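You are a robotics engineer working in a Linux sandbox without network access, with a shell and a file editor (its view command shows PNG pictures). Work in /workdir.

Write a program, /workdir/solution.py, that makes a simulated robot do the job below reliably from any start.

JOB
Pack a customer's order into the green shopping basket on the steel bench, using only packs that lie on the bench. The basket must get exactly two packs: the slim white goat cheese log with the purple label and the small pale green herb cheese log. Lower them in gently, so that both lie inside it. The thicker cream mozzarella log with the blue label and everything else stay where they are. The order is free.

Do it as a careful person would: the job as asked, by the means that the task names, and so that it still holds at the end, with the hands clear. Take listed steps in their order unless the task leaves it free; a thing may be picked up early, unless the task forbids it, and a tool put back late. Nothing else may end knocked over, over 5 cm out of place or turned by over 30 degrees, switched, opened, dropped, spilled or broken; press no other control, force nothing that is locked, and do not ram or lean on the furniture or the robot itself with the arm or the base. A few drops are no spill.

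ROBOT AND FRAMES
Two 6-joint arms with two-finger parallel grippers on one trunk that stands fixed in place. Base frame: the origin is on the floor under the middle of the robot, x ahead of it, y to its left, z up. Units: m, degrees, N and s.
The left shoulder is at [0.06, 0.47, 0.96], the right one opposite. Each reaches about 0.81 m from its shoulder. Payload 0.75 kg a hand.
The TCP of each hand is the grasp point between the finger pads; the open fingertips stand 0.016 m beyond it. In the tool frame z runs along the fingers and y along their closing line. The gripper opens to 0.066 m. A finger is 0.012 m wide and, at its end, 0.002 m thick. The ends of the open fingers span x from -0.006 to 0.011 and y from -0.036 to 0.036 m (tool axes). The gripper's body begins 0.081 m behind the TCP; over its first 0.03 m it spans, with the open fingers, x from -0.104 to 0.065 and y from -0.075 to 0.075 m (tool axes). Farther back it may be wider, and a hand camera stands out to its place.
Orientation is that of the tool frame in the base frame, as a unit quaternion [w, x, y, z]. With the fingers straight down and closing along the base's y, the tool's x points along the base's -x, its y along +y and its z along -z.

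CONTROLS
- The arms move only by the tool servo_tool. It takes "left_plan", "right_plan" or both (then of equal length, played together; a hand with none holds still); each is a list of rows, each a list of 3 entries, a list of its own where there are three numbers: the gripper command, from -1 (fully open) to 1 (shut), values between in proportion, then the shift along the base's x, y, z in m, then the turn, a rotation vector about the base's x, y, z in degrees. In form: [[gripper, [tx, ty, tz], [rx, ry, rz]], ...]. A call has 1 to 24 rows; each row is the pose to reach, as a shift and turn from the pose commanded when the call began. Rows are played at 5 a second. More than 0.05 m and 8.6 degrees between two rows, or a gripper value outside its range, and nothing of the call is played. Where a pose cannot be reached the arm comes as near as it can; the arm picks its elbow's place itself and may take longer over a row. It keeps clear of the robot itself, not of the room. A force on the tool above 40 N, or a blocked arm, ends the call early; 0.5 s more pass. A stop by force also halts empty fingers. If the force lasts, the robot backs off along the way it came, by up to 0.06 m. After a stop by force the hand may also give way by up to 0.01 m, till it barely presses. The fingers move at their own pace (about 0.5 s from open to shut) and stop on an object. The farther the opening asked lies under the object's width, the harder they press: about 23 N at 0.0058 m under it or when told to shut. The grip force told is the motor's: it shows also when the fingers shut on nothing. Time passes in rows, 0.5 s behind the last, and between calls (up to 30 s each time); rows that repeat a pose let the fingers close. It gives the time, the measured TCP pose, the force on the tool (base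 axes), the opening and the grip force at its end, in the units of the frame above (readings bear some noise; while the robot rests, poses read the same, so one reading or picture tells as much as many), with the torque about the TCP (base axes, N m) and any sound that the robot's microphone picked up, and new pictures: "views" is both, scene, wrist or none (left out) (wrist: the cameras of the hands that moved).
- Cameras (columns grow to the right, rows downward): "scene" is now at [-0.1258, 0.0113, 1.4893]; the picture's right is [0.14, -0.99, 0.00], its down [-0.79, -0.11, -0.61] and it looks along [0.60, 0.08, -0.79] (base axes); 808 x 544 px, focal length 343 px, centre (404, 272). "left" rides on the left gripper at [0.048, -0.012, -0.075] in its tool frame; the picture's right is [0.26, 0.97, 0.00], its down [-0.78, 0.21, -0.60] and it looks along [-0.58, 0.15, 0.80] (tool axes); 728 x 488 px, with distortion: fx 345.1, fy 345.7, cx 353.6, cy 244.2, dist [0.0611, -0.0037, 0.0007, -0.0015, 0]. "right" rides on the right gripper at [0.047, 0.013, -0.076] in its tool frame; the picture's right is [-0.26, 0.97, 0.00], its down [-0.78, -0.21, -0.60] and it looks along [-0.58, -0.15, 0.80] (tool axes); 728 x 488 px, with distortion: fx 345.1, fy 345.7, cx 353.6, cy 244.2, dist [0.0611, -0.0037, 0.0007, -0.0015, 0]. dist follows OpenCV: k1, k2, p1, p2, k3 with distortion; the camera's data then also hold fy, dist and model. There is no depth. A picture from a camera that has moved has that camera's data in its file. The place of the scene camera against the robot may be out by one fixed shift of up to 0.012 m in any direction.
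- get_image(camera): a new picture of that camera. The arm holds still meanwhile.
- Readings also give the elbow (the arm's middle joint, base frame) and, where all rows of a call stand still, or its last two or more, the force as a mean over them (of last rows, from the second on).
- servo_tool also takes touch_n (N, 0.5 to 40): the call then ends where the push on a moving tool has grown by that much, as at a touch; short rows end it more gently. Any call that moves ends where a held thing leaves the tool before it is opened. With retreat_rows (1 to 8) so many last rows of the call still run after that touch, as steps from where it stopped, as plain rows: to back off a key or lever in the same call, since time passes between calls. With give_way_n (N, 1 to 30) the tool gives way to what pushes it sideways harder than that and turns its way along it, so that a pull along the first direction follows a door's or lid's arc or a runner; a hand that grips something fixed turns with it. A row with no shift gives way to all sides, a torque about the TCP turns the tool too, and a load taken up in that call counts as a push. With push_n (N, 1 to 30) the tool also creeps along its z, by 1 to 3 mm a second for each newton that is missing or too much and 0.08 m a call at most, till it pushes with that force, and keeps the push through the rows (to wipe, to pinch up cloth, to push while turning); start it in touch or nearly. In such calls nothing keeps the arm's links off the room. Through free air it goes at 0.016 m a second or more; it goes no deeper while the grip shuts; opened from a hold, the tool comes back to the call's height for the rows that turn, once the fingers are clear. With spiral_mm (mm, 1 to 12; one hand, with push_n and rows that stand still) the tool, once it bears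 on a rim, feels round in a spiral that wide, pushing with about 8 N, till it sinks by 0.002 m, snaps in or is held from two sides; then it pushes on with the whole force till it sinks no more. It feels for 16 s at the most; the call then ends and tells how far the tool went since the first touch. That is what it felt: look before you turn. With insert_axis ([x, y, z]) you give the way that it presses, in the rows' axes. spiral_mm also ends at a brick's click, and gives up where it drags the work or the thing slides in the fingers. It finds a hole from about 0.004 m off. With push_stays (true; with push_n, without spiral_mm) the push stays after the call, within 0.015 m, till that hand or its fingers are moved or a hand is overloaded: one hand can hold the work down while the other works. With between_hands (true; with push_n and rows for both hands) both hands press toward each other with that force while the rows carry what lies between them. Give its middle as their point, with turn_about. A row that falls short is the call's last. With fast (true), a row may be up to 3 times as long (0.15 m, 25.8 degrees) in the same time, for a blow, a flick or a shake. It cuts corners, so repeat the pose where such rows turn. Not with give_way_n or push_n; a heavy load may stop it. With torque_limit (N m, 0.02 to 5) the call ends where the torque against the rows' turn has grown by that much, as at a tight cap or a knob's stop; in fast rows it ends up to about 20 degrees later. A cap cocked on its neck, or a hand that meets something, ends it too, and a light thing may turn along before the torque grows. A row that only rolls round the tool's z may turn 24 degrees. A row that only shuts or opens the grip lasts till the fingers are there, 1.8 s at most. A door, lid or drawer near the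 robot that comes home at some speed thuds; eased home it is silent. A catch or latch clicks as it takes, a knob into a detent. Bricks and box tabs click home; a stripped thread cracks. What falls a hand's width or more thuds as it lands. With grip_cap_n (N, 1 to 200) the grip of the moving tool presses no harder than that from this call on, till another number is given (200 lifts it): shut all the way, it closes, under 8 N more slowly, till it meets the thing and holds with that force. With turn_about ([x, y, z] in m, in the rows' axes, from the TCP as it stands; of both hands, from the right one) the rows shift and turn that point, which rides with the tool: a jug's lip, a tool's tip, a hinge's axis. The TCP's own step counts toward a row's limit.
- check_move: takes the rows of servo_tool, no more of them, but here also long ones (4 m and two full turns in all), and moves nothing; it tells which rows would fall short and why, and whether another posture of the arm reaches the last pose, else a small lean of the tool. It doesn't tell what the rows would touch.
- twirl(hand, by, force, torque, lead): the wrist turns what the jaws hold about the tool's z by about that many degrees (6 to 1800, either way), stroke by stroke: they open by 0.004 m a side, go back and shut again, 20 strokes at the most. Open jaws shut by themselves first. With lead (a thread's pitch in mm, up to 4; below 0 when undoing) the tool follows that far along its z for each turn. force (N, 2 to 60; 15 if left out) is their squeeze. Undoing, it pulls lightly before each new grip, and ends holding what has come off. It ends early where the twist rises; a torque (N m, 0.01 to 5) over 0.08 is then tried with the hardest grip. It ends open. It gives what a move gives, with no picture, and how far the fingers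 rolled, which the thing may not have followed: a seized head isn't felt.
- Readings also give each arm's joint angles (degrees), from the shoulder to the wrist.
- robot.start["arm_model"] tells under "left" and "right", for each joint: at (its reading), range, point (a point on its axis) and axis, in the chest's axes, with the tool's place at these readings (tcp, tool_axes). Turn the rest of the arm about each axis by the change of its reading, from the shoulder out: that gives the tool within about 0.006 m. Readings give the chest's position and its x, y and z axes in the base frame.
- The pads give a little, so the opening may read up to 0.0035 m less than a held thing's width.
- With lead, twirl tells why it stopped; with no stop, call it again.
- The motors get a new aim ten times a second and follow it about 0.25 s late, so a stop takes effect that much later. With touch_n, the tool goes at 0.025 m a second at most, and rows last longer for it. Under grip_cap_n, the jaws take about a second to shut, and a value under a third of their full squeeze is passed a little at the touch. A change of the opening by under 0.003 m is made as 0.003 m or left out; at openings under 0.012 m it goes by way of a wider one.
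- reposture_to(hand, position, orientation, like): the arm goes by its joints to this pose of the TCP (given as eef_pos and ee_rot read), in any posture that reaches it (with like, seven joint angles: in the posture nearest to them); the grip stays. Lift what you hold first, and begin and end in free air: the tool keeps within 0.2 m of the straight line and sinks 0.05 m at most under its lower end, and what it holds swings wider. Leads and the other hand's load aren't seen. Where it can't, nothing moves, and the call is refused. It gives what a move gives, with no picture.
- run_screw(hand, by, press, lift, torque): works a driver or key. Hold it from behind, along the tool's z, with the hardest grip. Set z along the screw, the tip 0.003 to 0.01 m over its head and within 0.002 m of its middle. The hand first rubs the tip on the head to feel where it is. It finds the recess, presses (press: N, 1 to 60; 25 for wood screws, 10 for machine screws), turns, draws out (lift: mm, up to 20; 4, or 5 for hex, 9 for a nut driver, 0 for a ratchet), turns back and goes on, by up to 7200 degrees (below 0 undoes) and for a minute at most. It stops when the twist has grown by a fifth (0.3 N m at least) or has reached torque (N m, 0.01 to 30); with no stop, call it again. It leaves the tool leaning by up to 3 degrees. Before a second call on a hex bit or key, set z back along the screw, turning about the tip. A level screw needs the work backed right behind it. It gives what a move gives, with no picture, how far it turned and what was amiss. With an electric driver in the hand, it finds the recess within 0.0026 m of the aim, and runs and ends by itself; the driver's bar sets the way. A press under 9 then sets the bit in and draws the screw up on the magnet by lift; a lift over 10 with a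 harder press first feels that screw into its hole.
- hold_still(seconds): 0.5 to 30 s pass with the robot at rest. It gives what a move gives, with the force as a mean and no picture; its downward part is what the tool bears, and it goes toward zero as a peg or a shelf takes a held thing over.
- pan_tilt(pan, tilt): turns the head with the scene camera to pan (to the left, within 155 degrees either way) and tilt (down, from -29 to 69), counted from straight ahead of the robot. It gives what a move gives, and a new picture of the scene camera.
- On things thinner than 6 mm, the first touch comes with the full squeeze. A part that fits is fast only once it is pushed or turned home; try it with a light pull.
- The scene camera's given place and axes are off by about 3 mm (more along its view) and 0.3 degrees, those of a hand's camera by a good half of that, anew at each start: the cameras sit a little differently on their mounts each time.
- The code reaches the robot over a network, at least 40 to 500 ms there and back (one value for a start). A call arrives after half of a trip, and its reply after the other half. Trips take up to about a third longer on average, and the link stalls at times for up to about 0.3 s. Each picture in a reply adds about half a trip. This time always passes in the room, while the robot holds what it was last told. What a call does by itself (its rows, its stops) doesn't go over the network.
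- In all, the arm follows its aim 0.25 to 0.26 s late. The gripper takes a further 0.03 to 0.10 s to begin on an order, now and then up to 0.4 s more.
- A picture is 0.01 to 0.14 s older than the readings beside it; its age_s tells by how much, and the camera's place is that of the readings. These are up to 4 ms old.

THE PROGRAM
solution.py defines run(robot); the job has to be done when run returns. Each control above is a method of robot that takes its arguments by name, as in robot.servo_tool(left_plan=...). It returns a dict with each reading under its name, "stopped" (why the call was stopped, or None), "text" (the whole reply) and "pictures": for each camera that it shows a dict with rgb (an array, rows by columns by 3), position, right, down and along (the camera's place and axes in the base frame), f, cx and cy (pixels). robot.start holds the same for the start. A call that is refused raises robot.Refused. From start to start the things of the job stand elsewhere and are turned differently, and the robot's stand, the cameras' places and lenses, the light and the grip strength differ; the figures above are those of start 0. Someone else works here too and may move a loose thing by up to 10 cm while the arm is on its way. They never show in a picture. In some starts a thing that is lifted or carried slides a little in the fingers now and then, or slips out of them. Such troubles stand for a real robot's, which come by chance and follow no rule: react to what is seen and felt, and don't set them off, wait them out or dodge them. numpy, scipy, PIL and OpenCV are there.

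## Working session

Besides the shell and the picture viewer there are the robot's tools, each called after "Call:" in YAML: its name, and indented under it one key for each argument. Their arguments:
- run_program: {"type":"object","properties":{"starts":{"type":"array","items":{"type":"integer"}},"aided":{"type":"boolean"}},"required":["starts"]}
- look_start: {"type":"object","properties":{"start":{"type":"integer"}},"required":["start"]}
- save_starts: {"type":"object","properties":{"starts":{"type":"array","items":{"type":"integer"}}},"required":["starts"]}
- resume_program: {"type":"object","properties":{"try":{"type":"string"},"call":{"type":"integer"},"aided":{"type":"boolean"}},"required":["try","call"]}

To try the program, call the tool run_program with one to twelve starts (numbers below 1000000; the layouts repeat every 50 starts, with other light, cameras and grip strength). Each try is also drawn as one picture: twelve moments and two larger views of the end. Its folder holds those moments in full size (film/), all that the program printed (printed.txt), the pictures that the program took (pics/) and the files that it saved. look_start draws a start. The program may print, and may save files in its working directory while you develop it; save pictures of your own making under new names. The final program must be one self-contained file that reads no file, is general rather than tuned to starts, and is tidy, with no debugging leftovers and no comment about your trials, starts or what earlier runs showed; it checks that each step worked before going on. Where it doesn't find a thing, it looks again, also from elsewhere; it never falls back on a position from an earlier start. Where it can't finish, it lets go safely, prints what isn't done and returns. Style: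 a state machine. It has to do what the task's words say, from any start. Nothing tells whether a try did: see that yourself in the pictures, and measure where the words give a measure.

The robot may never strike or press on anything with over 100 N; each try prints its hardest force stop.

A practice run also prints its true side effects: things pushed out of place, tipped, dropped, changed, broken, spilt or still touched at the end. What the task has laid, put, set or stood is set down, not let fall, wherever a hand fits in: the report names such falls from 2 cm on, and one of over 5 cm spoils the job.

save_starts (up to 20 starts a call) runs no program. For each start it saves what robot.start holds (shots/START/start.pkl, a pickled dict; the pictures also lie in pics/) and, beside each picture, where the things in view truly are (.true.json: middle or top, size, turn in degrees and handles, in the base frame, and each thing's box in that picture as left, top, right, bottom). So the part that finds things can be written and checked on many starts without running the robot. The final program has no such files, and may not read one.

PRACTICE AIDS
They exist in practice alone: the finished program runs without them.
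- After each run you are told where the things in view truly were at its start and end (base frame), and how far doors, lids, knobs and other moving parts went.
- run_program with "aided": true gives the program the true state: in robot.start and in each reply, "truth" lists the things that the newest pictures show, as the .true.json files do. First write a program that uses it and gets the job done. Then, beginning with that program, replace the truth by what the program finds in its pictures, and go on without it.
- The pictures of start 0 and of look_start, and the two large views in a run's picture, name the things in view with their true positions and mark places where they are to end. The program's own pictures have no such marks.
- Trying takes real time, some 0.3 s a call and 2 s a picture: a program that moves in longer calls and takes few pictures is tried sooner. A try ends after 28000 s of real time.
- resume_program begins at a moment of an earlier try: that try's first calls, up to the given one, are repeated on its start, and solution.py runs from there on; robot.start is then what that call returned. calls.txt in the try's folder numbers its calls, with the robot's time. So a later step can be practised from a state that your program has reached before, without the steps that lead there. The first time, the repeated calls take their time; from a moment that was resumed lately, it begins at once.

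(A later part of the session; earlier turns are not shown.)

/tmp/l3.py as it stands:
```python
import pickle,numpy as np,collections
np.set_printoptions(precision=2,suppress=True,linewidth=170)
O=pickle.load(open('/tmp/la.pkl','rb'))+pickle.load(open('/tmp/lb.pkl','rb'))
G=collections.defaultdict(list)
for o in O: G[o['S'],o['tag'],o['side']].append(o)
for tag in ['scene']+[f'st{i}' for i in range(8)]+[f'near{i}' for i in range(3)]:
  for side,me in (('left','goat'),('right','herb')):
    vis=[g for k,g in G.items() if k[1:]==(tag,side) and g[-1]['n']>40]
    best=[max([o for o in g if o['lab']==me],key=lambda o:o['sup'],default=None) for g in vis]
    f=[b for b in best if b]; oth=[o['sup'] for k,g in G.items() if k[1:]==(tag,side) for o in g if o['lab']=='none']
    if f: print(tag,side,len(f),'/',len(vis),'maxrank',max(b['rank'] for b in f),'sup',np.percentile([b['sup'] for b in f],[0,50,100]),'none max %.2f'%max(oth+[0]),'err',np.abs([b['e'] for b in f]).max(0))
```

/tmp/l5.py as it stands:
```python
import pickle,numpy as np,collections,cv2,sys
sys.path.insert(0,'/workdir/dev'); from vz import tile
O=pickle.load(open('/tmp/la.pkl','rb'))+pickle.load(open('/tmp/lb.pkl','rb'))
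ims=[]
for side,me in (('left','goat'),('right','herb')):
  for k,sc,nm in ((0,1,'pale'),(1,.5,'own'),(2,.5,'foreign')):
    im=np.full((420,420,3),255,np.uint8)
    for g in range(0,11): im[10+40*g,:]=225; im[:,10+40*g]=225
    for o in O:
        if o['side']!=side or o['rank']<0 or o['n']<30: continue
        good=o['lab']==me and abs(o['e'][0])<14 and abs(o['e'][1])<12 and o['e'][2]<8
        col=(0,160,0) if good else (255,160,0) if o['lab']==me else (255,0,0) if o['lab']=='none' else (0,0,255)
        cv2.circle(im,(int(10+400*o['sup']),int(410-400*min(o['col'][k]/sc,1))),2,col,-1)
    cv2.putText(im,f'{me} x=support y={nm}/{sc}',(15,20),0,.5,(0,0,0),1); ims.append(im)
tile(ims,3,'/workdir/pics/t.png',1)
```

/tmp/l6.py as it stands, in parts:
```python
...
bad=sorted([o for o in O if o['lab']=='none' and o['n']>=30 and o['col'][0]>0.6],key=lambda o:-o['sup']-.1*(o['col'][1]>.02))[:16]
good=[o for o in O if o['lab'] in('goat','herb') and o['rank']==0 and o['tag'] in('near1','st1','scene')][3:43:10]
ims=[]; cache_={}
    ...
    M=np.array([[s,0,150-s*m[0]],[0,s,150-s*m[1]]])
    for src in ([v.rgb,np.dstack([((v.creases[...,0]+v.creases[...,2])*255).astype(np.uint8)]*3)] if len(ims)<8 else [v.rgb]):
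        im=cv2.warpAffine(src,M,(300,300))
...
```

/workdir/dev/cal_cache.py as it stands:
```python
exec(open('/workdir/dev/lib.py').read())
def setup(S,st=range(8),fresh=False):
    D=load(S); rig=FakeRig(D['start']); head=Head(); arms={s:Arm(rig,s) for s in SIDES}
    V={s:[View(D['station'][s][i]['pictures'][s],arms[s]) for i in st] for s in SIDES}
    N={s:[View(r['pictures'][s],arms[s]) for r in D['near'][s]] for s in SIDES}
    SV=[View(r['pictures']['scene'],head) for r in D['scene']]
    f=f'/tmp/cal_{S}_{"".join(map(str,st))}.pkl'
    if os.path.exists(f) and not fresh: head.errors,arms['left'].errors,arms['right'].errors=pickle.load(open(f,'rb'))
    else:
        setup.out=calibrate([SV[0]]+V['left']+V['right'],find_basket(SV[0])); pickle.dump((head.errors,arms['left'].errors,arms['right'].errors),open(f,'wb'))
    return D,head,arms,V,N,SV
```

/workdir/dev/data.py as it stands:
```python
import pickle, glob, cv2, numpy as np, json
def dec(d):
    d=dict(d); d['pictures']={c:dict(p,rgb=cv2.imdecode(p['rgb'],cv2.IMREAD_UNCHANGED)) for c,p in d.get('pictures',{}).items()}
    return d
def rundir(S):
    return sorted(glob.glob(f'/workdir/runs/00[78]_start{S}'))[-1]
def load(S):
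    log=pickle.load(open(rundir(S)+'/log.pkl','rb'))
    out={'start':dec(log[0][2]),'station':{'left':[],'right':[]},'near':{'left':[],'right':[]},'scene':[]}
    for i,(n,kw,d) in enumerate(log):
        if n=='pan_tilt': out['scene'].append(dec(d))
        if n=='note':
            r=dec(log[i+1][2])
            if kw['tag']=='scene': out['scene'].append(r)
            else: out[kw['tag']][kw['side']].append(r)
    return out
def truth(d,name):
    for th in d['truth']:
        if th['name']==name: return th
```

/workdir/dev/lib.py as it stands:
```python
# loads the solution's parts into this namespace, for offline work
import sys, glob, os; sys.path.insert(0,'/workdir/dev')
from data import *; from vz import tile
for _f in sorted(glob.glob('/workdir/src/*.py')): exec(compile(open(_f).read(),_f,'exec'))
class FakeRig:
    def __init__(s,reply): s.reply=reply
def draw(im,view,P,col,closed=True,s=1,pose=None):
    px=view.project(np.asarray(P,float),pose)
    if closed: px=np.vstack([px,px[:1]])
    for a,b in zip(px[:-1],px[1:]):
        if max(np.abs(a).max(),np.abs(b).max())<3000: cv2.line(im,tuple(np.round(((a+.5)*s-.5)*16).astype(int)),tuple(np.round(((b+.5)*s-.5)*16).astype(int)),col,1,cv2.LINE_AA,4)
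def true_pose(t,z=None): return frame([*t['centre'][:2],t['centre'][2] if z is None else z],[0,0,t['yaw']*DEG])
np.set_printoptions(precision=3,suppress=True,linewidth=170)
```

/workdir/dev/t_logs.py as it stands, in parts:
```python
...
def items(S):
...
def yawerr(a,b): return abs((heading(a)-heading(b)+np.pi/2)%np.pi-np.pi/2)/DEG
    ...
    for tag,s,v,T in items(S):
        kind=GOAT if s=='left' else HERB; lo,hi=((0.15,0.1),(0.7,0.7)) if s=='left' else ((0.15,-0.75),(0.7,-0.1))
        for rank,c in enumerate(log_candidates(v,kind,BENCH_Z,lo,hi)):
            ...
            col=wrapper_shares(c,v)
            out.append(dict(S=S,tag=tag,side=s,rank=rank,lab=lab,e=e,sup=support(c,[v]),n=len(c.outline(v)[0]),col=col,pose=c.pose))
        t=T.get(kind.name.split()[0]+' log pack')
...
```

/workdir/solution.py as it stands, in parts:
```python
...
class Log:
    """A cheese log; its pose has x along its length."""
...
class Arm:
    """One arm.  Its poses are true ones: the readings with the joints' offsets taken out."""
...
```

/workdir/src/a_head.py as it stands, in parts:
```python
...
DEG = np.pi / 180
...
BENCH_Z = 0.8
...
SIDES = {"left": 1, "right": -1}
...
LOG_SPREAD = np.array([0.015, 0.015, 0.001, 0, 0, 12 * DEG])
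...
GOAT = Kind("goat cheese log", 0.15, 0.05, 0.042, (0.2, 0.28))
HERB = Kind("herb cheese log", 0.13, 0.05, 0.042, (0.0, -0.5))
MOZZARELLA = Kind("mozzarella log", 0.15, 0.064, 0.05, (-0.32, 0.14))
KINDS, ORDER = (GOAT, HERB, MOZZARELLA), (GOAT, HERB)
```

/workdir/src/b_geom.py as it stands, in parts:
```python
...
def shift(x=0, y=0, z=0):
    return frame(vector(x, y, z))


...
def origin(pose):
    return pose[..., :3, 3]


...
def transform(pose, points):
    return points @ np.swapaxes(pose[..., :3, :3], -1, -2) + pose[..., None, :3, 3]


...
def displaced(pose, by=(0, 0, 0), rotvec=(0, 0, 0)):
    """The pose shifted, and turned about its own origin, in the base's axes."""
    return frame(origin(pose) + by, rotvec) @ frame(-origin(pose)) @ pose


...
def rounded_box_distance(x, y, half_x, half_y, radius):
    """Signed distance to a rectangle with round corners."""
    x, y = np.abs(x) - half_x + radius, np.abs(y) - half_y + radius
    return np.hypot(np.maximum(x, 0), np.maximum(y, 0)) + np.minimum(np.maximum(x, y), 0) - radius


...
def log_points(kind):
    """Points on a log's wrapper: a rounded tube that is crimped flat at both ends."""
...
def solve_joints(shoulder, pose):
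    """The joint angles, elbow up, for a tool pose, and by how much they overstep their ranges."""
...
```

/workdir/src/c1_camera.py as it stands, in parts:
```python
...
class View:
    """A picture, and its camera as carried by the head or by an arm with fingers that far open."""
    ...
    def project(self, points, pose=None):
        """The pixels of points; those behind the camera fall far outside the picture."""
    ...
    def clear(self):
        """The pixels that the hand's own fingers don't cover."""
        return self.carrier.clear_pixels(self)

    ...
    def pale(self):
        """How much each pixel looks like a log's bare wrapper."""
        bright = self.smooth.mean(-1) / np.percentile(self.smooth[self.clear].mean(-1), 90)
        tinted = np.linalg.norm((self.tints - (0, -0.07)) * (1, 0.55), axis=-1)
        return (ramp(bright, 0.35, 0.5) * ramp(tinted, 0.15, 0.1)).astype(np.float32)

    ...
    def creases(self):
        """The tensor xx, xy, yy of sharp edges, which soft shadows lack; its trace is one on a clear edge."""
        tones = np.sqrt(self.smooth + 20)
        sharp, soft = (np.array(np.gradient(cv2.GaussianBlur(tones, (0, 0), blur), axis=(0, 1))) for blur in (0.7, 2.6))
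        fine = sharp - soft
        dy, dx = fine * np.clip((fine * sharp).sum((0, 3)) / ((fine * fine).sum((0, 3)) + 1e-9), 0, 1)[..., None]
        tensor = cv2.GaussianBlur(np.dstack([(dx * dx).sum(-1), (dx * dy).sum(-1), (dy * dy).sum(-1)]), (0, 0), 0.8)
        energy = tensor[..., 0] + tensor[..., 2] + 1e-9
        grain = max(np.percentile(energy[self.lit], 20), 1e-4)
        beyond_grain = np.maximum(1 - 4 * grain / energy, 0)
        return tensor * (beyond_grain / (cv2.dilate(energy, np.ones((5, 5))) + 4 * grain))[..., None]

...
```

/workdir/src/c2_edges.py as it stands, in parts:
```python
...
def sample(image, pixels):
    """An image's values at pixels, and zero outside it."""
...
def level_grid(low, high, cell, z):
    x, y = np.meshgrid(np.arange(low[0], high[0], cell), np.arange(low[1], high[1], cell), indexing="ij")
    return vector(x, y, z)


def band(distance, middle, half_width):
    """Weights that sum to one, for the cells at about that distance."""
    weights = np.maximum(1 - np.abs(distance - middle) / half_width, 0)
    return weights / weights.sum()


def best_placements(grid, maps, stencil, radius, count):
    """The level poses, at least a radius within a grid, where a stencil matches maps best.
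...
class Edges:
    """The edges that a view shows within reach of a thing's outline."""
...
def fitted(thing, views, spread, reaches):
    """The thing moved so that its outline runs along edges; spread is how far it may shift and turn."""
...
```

View /workdir/pics/t.png

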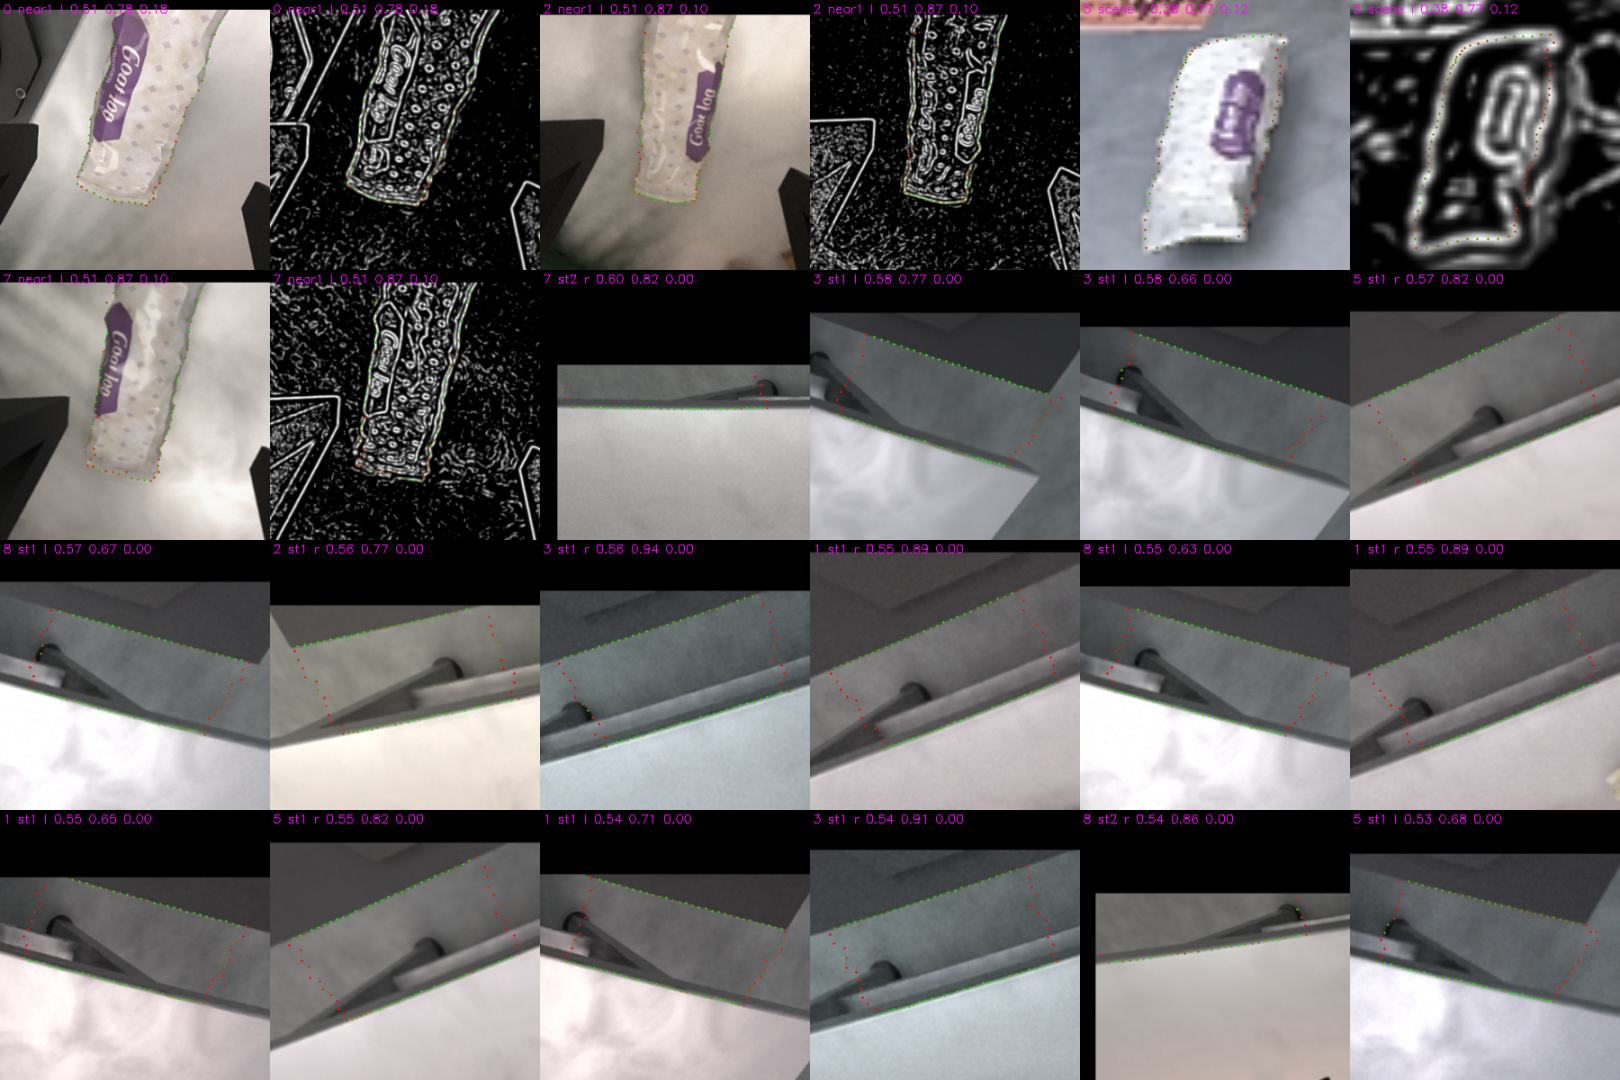

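```bash
cd /workdir; python3 - <<'E'
s=open('/workdir/src/c1_camera.py').read()
s=s.replace("grain = max(np.percentile(energy[self.lit], 20), 1e-4)","grain = max(np.percentile(energy[self.lit], 25), 1.5e-4)")
s=s.replace("np.maximum(1 - 4 * grain / energy, 0)","np.maximum(1 - 6 * grain / energy, 0)").replace("np.ones((5, 5))) + 4 * grain","np.ones((5, 5))) + 5 * grain")
open('/workdir/src/c1_camera.py','w').write(s)
s=open('/workdir/src/c3_logs.py').read()
s+='''

def outline_rating(log, view):
    """How well edges confirm every side of a log that the view shows, from 0 to 1."""
    edges = Edges(view, log, 0.005)
    x, y = edges.points[:, 0] / (log.kind.length / 2 - 0.004), edges.points[:, 1]
    sides = [x > 1, x < -1, (np.abs(x) < 1) & (y > 0), (np.abs(x) < 1) & (y < 0)]
    shown = [edges.strength[side].mean() for side in sides if side.sum() >= 5]
    return np.prod(shown + [0.25] * (4 - len(shown))) ** 0.25
'''
open('/workdir/src/c3_logs.py','w').write(s)
E
sed -i 's/sup=support(c,\[v\])/sup=outline_rating(c,v)/; s/((0.15,0.1),(0.7,0.7))/((0.24,0.1),(0.7,0.7))/; s/((0.15,-0.75),(0.7,-0.1))/((0.24,-0.75),(0.7,-0.1))/' dev/t_logs.py
time (OMP_NUM_THREADS=1 python3 dev/t_logs.py 'range(0,6)' /tmp/la.pkl & OMP_NUM_THREADS=1 python3 dev/t_logs.py 'range(6,12)' /tmp/lb.pkl; wait); python3 /tmp/l3.py; python3 /tmp/l5.py; cp pics/t.png pics/t2.png; sed -i 's/\[3:43:10\]/[:0]/; s/\[:16\]/[:18]/; s/len(ims)<8/0/' /tmp/l6.py; python3 /tmp/l6.py
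```

```text
scene left 12 / 12 maxrank 0 sup [0.4  0.43 0.53] none max 0.35 err [10.08  7.96  7.13]
scene right 10 / 12 maxrank 4 sup [0.28 0.37 0.45] none max 0.39 err [10.23  6.65 11.81]
st0 left 8 / 8 maxrank 0 sup [0.4  0.47 0.56] none max 0.45 err [4.53 6.23 2.16]
st0 right 7 / 7 maxrank 0 sup [0.4  0.44 0.54] none max 0.38 err [7.65 4.23 1.47]
st1 left 11 / 11 maxrank 0 sup [0.39 0.46 0.54] none max 0.41 err [ 9.95 12.84  2.47]
st1 right 8 / 9 maxrank 3 sup [0.41 0.47 0.49] none max 0.45 err [6.7  5.24 2.51]
st2 left 1 / 1 maxrank 0 sup [0.51 0.51 0.51] none max 0.38 err [1.38 3.32 0.04]
st3 left 1 / 1 maxrank 0 sup [0.41 0.41 0.41] none max 0.40 err [1.71 2.17 0.28]
st3 right 3 / 3 maxrank 1 sup [0.36 0.41 0.42] none max 0.41 err [11.33  2.91  1.48]
st4 left 9 / 9 maxrank 1 sup [0.2  0.42 0.5 ] none max 0.39 err [10.15  8.76  1.53]
st4 right 9 / 9 maxrank 0 sup [0.35 0.39 0.47] none max 0.35 err [10.61  5.7   2.66]
st5 left 4 / 4 maxrank 0 sup [0.38 0.43 0.55] none max 0.40 err [5.11 9.31 1.57]
st5 right 6 / 6 maxrank 3 sup [0.3  0.38 0.48] none max 0.40 err [10.86  4.54  1.68]
st6 left 1 / 1 maxrank 0 sup [0.44 0.44 0.44] none max 0.37 err [0.75 9.37 0.18]
st6 right 1 / 1 maxrank 2 sup [0.4 0.4 0.4] none max 0.44 err [9.5  1.06 0.77]
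st7 left 12 / 12 maxrank 0 sup [0.38 0.51 0.57] none max 0.40 err [ 9.8  12.05  2.43]
st7 right 11 / 11 maxrank 6 sup [0.2  0.45 0.5 ] none max 0.51 err [ 9.39 15.6  16.85]
near0 left 12 / 12 maxrank 0 sup [0.42 0.45 0.51] none max 0.36 err [10.33  9.32  1.8 ]
near0 right 12 / 12 maxrank 1 sup [0.27 0.46 0.49] none max 0.52 err [ 8.89  7.1  23.13]
near1 left 12 / 12 maxrank 0 sup [0.43 0.46 0.48] none max 0.39 err [10.91  8.57  1.72]
near1 right 12 / 12 maxrank 3 sup [0.4  0.45 0.51] none max 0.38 err [8.87 5.52 1.59]
near2 left 11 / 11 maxrank 0 sup [0.41 0.45 0.48] none max 0.37 err [9.79 8.08 1.94]
near2 right 10 / 10 maxrank 5 sup [0.39 0.45 0.49] none max 0.42 err [27.26  5.74  1.88]
real	1m37.642s
user	3m7.218s
sys	0m1.655s
```

View /workdir/pics/t2.png

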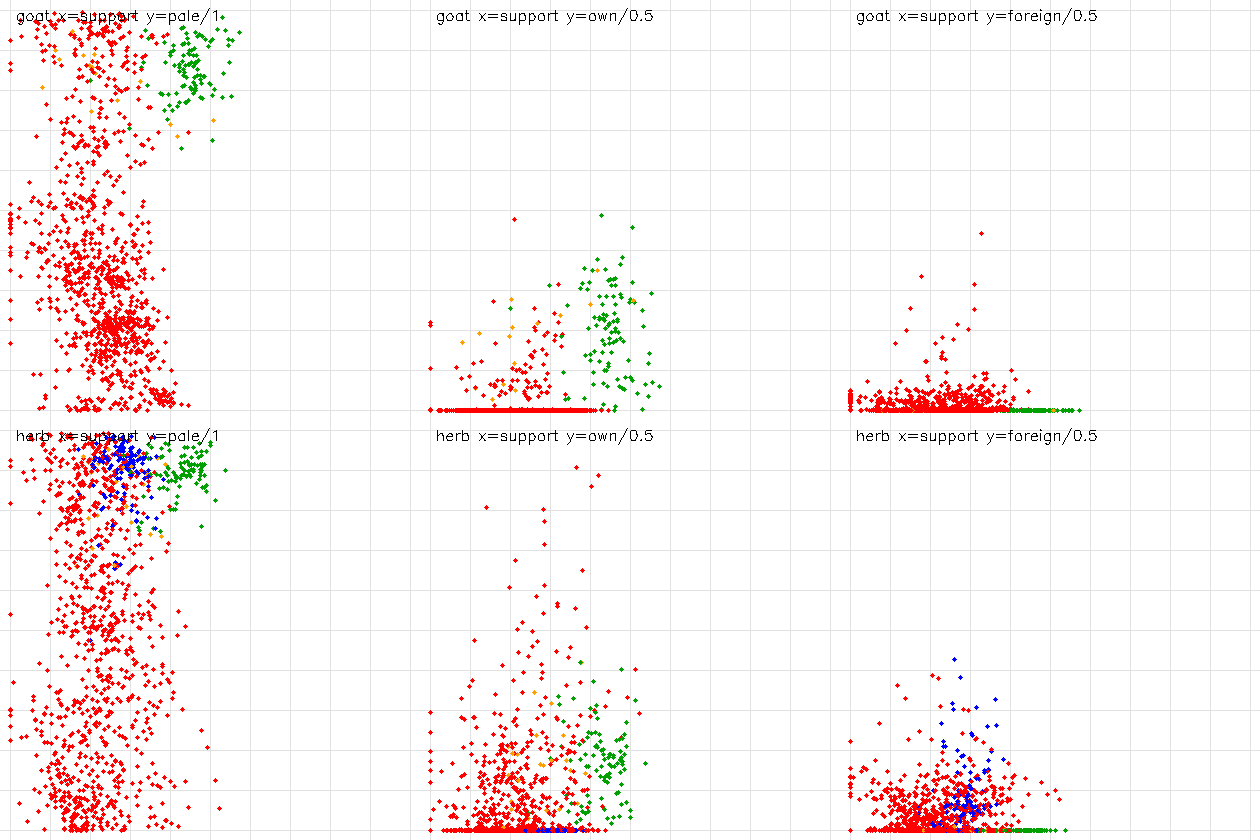

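View /workdir/pics/t.png

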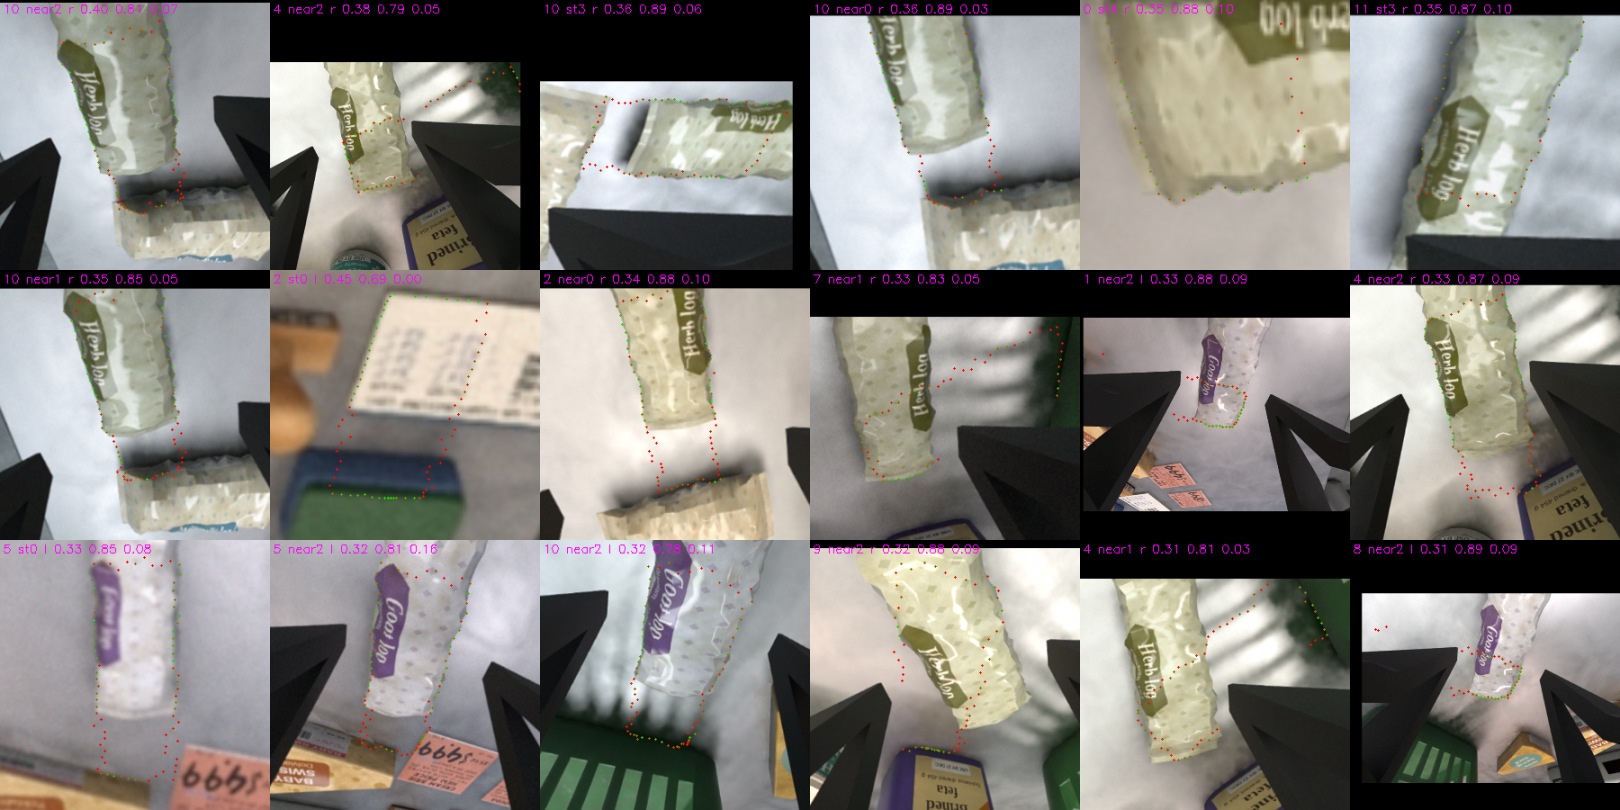

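```bash
cd /workdir; cat > src/c3_logs.py <<'E'


def log_placements(view, kind, floor_z, low, high):
    """Rough poses of log-like outlines on a level floor, with their middles within bounds."""
    def stencil(along, across, _):
        distance = rounded_box_distance(along, across, kind.length / 2, kind.width / 2 + 0.002, 0.008)
        middle = np.maximum(rounded_box_distance(along, across, 0.025, kind.width / 2, 0.005), 0)
        return band(distance, 0, 0.007) - band(distance, 0.017, 0.008), 1.5 * band(middle, 0, 0.015)

    radius = 0.105
    fine = level_grid(np.subtract(low, radius), np.add(high, radius), 0.0015, floor_z + kind.height / 2)
    pixels = view.project(fine)
    usable = sample(view.usable, pixels)
    busy = cv2.dilate(sample(view.busy, pixels), np.ones((3, 3))) * usable + 0.3 * (1 - usable)
    label = sample(view.labels[kind], pixels) * usable
    return best_placements(fine[::2, ::2], [busy[::2, ::2], label[::2, ::2]], stencil, radius, 8)


@dataclass
class Sighting:
    """A log fitted to a view, with the evidence for it."""
    log: Log
    outline: float          # how well edges confirm each of its sides
    pale: float             # the shares of its silhouette that look like bare wrapper,
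    own: float              # like its own label
    foreign: float          # and like another log's label

    @classmethod
    def near(cls, log, view, spread=LOG_SPREAD):
        log = fitted(log, [view], spread, (0.016, 0.012, 0.008, 0.006, 0.004))
        edges = Edges(view, log, 0.005)
        x, y = edges.points[:, 0] / (log.kind.length / 2 - 0.004), edges.points[:, 1]
        sides = [x > 1, x < -1, (np.abs(x) < 1) & (y > 0), (np.abs(x) < 1) & (y < 0)]
        outline = np.prod([edges.strength[side].mean() if side.sum() >= 5 else 0.25 for side in sides]) ** 0.25
        mask = np.zeros(view.clear.shape, np.uint8)
        pixels = view.project(transform(log.pose, log_points(log.kind) * 0.92))
        cv2.fillConvexPoly(mask, cv2.convexHull(np.round(pixels).astype(np.int32)), 1)
        mask = (mask > 0) & view.clear
        labels = {kind: view.labels[kind][mask].sum() / (mask.sum() + 50) for kind in KINDS}
        own = labels.pop(log.kind)
        return cls(log, outline, view.pale[mask].sum() / (mask.sum() + 50), own, max(labels.values()))

    @property
    def labelled(self):
        return self.own > 0.015 and self.own > 4 * self.foreign

    @property
    def rating(self):
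        """Above zero where the evidence is enough."""
        if self.pale < 0.6 or self.foreign > max(0.008, self.own / 4):
            return self.outline - 1
        return self.outline - (0.33 if self.labelled else 0.41)


def find_log(view, kind, floor_z, low, high, expected=None):
    """The best sighting of a log on a level floor with its middle within bounds, or None."""
    poses = log_placements(view, kind, floor_z, low, high) + ([] if expected is None else [expected])
    sightings = [Sighting.near(Log(kind, pose), view) for pose in poses]
    for sighting in sorted(sightings, key=lambda s: -s.rating)[:2]:
        sightings += [Sighting.near(Log(kind, sighting.log.pose @ shift(x=along)), view) for along in (-0.025, 0.025)]
    return max((s for s in sightings if s.rating > 0), key=lambda s: s.rating, default=None)
E
cat > dev/t_find.py <<'E'
exec(open('/workdir/dev/t_logs.py').read().split("if __name__")[0])
out=[]
for S in eval(sys.argv[1]):
    g=None
    for tag,s,v,T in items(S):
      for kind in ((GOAT,) if s=='left' else (HERB,MOZZARELLA) if tag in('scene','st1','st0') else (HERB,)):
        lo,hi=((0.24,0.1),(0.7,0.7)) if s=='left' else ((0.24,-0.75),(0.7,-0.1))
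        r=find_log(v,kind,BENCH_Z,lo,hi); t=T.get(kind.name.split()[0]+' log pack'); n=len(Log(kind,true_pose(t)).outline(v)[0]) if t else -1
        e=np.r_[(origin(r.log.pose)-t['centre'])[:2]*1e3,yawerr(r.log.pose,true_pose(t))] if r and t else None
        out.append(dict(S=S,tag=tag,kind=kind.name[:4],n=n,e=e,r=r and (r.outline,r.pale,r.own,r.foreign)))
pickle.dump(out,open(sys.argv[2],'wb'))
E
time (OMP_NUM_THREADS=1 python3 dev/t_find.py 'range(0,6)' /tmp/la.pkl & OMP_NUM_THREADS=1 python3 dev/t_find.py 'range(6,12)' /tmp/lb.pkl; wait)
cat > /tmp/l7.py <<'E'
import pickle,numpy as np,collections
np.set_printoptions(precision=2,suppress=True,linewidth=170)
O=pickle.load(open('/tmp/la.pkl','rb'))+pickle.load(open('/tmp/lb.pkl','rb'))
ok=lambda o:o['e'] is not None and np.hypot(*o['e'][:2])<16 and o['e'][2]<8
for k in ('goat','herb','mozz'):
    print(k,{t:'%d/%d'%(sum(ok(o) for o in O if o['tag']==t and o['kind']==k),sum(o['n']>45 for o in O if o['tag']==t and o['kind']==k)) for t in dict.fromkeys(o['tag'] for o in O if o['kind']==k)})
for o in O:
    if o['r'] and not ok(o): print('WRONG',o['S'],o['tag'],o['kind'],o['n'],o['e'],np.array(o['r']))
print('missed',[(o['S'],o['tag'],o['kind'],o['n']) for o in O if not o['r'] and o['n']>45])
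for S in range(12):
    print(S,[ (k,np.array([o['e'][:2] for o in O if o['S']==S and o['kind']==k and o['tag'][:4]=='near' and o['e'] is not None]).round(1).tolist()) for k in('goat','herb')])
E
python3 /tmp/l7.py
```

```text
goat {'scene': '12/12', 'st0': '10/7', 'st1': '11/10', 'st2': '1/1', 'st3': '3/1', 'st4': '9/8', 'st5': '5/4', 'st6': '1/1', 'st7': '12/12', 'near0': '12/11', 'near1': '12/12', 'near2': '11/11'}
herb {'scene': '5/12', 'st0': '9/6', 'st1': '9/9', 'st2': '3/0', 'st3': '4/1', 'st4': '11/9', 'st5': '7/3', 'st6': '1/1', 'st7': '12/11', 'near0': '12/10', 'near1': '11/12', 'near2': '10/10'}
mozz {'scene': '5/12', 'st0': '12/12', 'st1': '10/12'}
WRONG 0 scene mozz 80 [-215.97   78.51   89.84] [0.42 0.86 0.   0.  ]
WRONG 0 st2 herb 36 [ 2.97 -5.53 14.85] [0.39 0.74 0.21 0.  ]
WRONG 2 st1 herb 39 [ 6.96 -4.4  14.52] [0.33 0.93 0.03 0.  ]
WRONG 3 scene herb 80 [-2.24 -7.76  8.48] [0.35 0.74 0.07 0.  ]
WRONG 6 near1 herb 51 [-14.82 -10.14   0.45] [0.4  0.85 0.14 0.  ]
WRONG 7 near2 goat 59 [-31.42 -13.76   2.07] [0.46 0.8  0.17 0.  ]
WRONG 11 st3 herb 34 [-20.66  -2.38   1.48] [0.36 0.85 0.12 0.  ]
missed [(1, 'st1', 'goat', 50), (2, 'scene', 'herb', 80), (2, 'scene', 'mozz', 80), (4, 'scene', 'herb', 80), (4, 'scene', 'mozz', 80), (5, 'scene', 'mozz', 80), (6, 'scene', 'herb', 80), (6, 'scene', 'mozz', 80), (6, 'st4', 'goat', 80), (6, 'st1', 'herb', 49), (8, 'scene', 'herb', 80), (8, 'scene', 'mozz', 80), (8, 'st1', 'mozz', 80), (9, 'scene', 'herb', 80), (10, 'scene', 'mozz', 80), (11, 'scene', 'herb', 80), (11, 'st1', 'mozz', 53)]
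0 [('goat', [[-0.3, 4.3], [-0.5, 2.5], [-0.9, 2.5]]), ('herb', [[0.9, 1.0], [0.6, 1.7]])]
1 [('goat', [[6.2, 0.4], [6.3, 0.3], [5.6, -1.5]]), ('herb', [[5.4, -1.8], [3.2, -3.6], [5.4, -2.6]])]
2 [('goat', [[-8.3, 6.6], [-8.6, 7.0], [-8.1, 6.0]]), ('herb', [[1.8, 7.2], [2.4, 7.5], [2.4, 7.9]])]
3 [('goat', [[10.0, -1.7], [9.1, -1.3], [7.5, -3.4]]), ('herb', [[-4.4, -5.6], [-4.9, -3.6], [-5.1, -3.7]])]
4 [('goat', [[6.5, 3.4], [6.0, 2.8], [4.6, 3.7]]), ('herb', [[8.9, -1.8], [8.5, -2.3], [8.5, -1.2]])]
5 [('goat', [[-2.3, 1.3], [-2.8, 0.5], [-2.4, 0.4]]), ('herb', [[-1.3, -0.3], [-0.2, -0.2], [-0.1, 0.1]])]
6 [('goat', [[-2.2, 4.6], [-3.9, 3.4], [-1.5, 4.9]]), ('herb', [[5.9, 4.5], [-14.8, -10.1], [9.9, 7.4]])]
7 [('goat', [[-3.4, 0.1], [-2.5, 0.3], [-31.4, -13.8]]), ('herb', [[0.3, -1.0], [0.3, -0.7], [0.4, -0.9]])]
8 [('goat', [[4.8, 1.4], [4.4, 1.8], [4.6, 1.1]]), ('herb', [[4.8, -3.6], [6.0, -3.3], [8.2, -2.9]])]
9 [('goat', [[5.5, -3.8], [5.3, -3.4], [5.8, -3.0]]), ('herb', [[-0.6, -10.1], [-1.5, -9.9], [1.8, -6.2]])]
10 [('goat', [[-8.0, -0.2], [-7.9, 2.7], [-8.0, -0.8]]), ('herb', [[-0.8, -1.8], [0.1, -0.7], [0.9, -1.9]])]
11 [('goat', [[-2.1, 0.8], [-1.1, 2.5], [-1.5, 1.5]]), ('herb', [[-2.7, 0.5], [-2.8, 0.8]])]
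real	1m53.160s
user	3m41.458s
sys	0m1.744s
```

```bash
cd /workdir; cat > /tmp/lag.py <<'E'
exec(open('/workdir/dev/lib.py').read())
R=[]
for S in range(12):
    log=pickle.load(open(rundir(S)+'/log.pkl','rb')); rig=FakeRig(dec(log[0][2])); arms={s:Arm(rig,s) for s in SIDES}
    for k,(n,kw,d) in enumerate(log):
        if n!='servo_tool': continue
        s='left' if 'left_plan' in kw else 'right'; a=arms[s]; rows=kw[s+'_plan']; rig.reply=d
        P=np.array([a.command]+[displaced(a.command,np.array(r[1]),np.array(r[2])*DEG) for r in rows]); a.command=P[-1]
        Q=solve_joints(a.shoulder,P)[0]; q=solve_joints(a.shoulder,a.reading)[0]
        q2=None
        if k+2<len(log) and log[k+1][0]=='note' and s in log[k+2][2]['pictures']:
            q2=solve_joints(a.shoulder,View(dec(log[k+2][2])['pictures'][s],a).given@np.linalg.inv(a.mount))[0]
        R.append((S,s,Q,q,q2))
for j in range(6):
    o=[]
    for sg in (1,-1):
        e=np.array([(q[j]-Q[-1,j])/DEG for S,s,Q,q,q2 in R if sg*(Q[-1,j]-Q[max(len(Q)-6,0),j])>2*DEG])
        o.append('%+d: n=%3d %s'%(sg,len(e),np.percentile(e,[5,25,50,75,95]).round(2)))
    print(j,*o)
print('creep after reply',np.percentile(np.abs([(q2-q)/DEG for S,s,Q,q,q2 in R if q2 is not None]),[50,95,100],axis=0))
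for S in range(4):
  for sd in SIDES:
    print(S,sd,[ '%.2f/%.2f'%tuple(np.median([(q[j]-Q[-1,j])/DEG for S_,s,Q,q,q2 in R if S_==S and s==sd and sg*(Q[-1,j]-Q[max(len(Q)-6,0),j])>2*DEG] or [np.nan]) for sg in (1,-1)) for j in range(6)])
E
python3 /tmp/lag.py
```

```text
0 +1: n=110 [-1.07 -0.45 -0.14  0.02  0.33] -1: n=105 [-0.46 -0.1   0.17  0.48  0.82]
1 +1: n=127 [-0.94 -0.67 -0.49 -0.3   0.16] -1: n=100 [0.46 0.65 0.83 0.97 1.31]
2 +1: n=189 [-0.94 -0.59 -0.37 -0.08  0.42] -1: n=121 [-0.03  0.51  0.82  1.12  1.5 ]
3 +1: n= 65 [-0.72 -0.34  0.02  0.28  0.58] -1: n= 72 [-0.52 -0.32 -0.07  0.28  0.88]
4 +1: n=116 [-0.8  -0.37 -0.19  0.06  0.48] -1: n=159 [-0.15  0.13  0.38  0.57  1.11]
5 +1: n=116 [-0.71 -0.32 -0.17 -0.01  0.24] -1: n=121 [-0.52 -0.1   0.12  0.31  0.66]
creep after reply [[0.092 0.076 0.099 0.055 0.068 0.093]
 [0.266 0.28  0.377 0.161 0.225 0.28 ]
 [0.358 0.533 0.738 0.233 0.408 0.393]]
0 left ['-0.00/-0.10', '-0.51/0.87', '-0.31/0.56', '0.11/-0.42', '-0.21/0.38', '-0.12/-0.14']
0 right ['-0.13/0.13', '-0.69/0.82', '-0.35/1.25', '-0.04/-0.01', '-0.10/0.30', '-0.20/0.08']
1 left ['-0.00/0.67', '-0.45/0.84', '-0.48/0.47', '-0.34/0.17', '0.07/0.82', '-0.09/0.53']
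1 right ['-0.09/0.26', '-0.63/0.76', '-0.31/1.01', '0.04/-0.08', '-0.21/0.53', '0.01/0.11']
2 left ['0.08/0.12', '-0.61/0.63', '-0.36/0.70', '0.24/-0.43', '0.08/0.39', '-0.01/0.27']
2 right ['-0.17/0.25', '-0.02/0.83', '-0.61/0.48', '-0.24/-0.03', '-0.05/0.75', '-0.21/0.07']
3 left ['-0.20/-0.02', '-0.64/0.71', '-0.23/0.90', '-0.12/-0.10', '-0.19/0.33', '-0.25/-0.10']
3 right ['-0.19/0.08', '-0.29/0.85', '-0.45/0.76', '-0.12/0.00', '-0.09/0.33', '-0.15/0.12']
```

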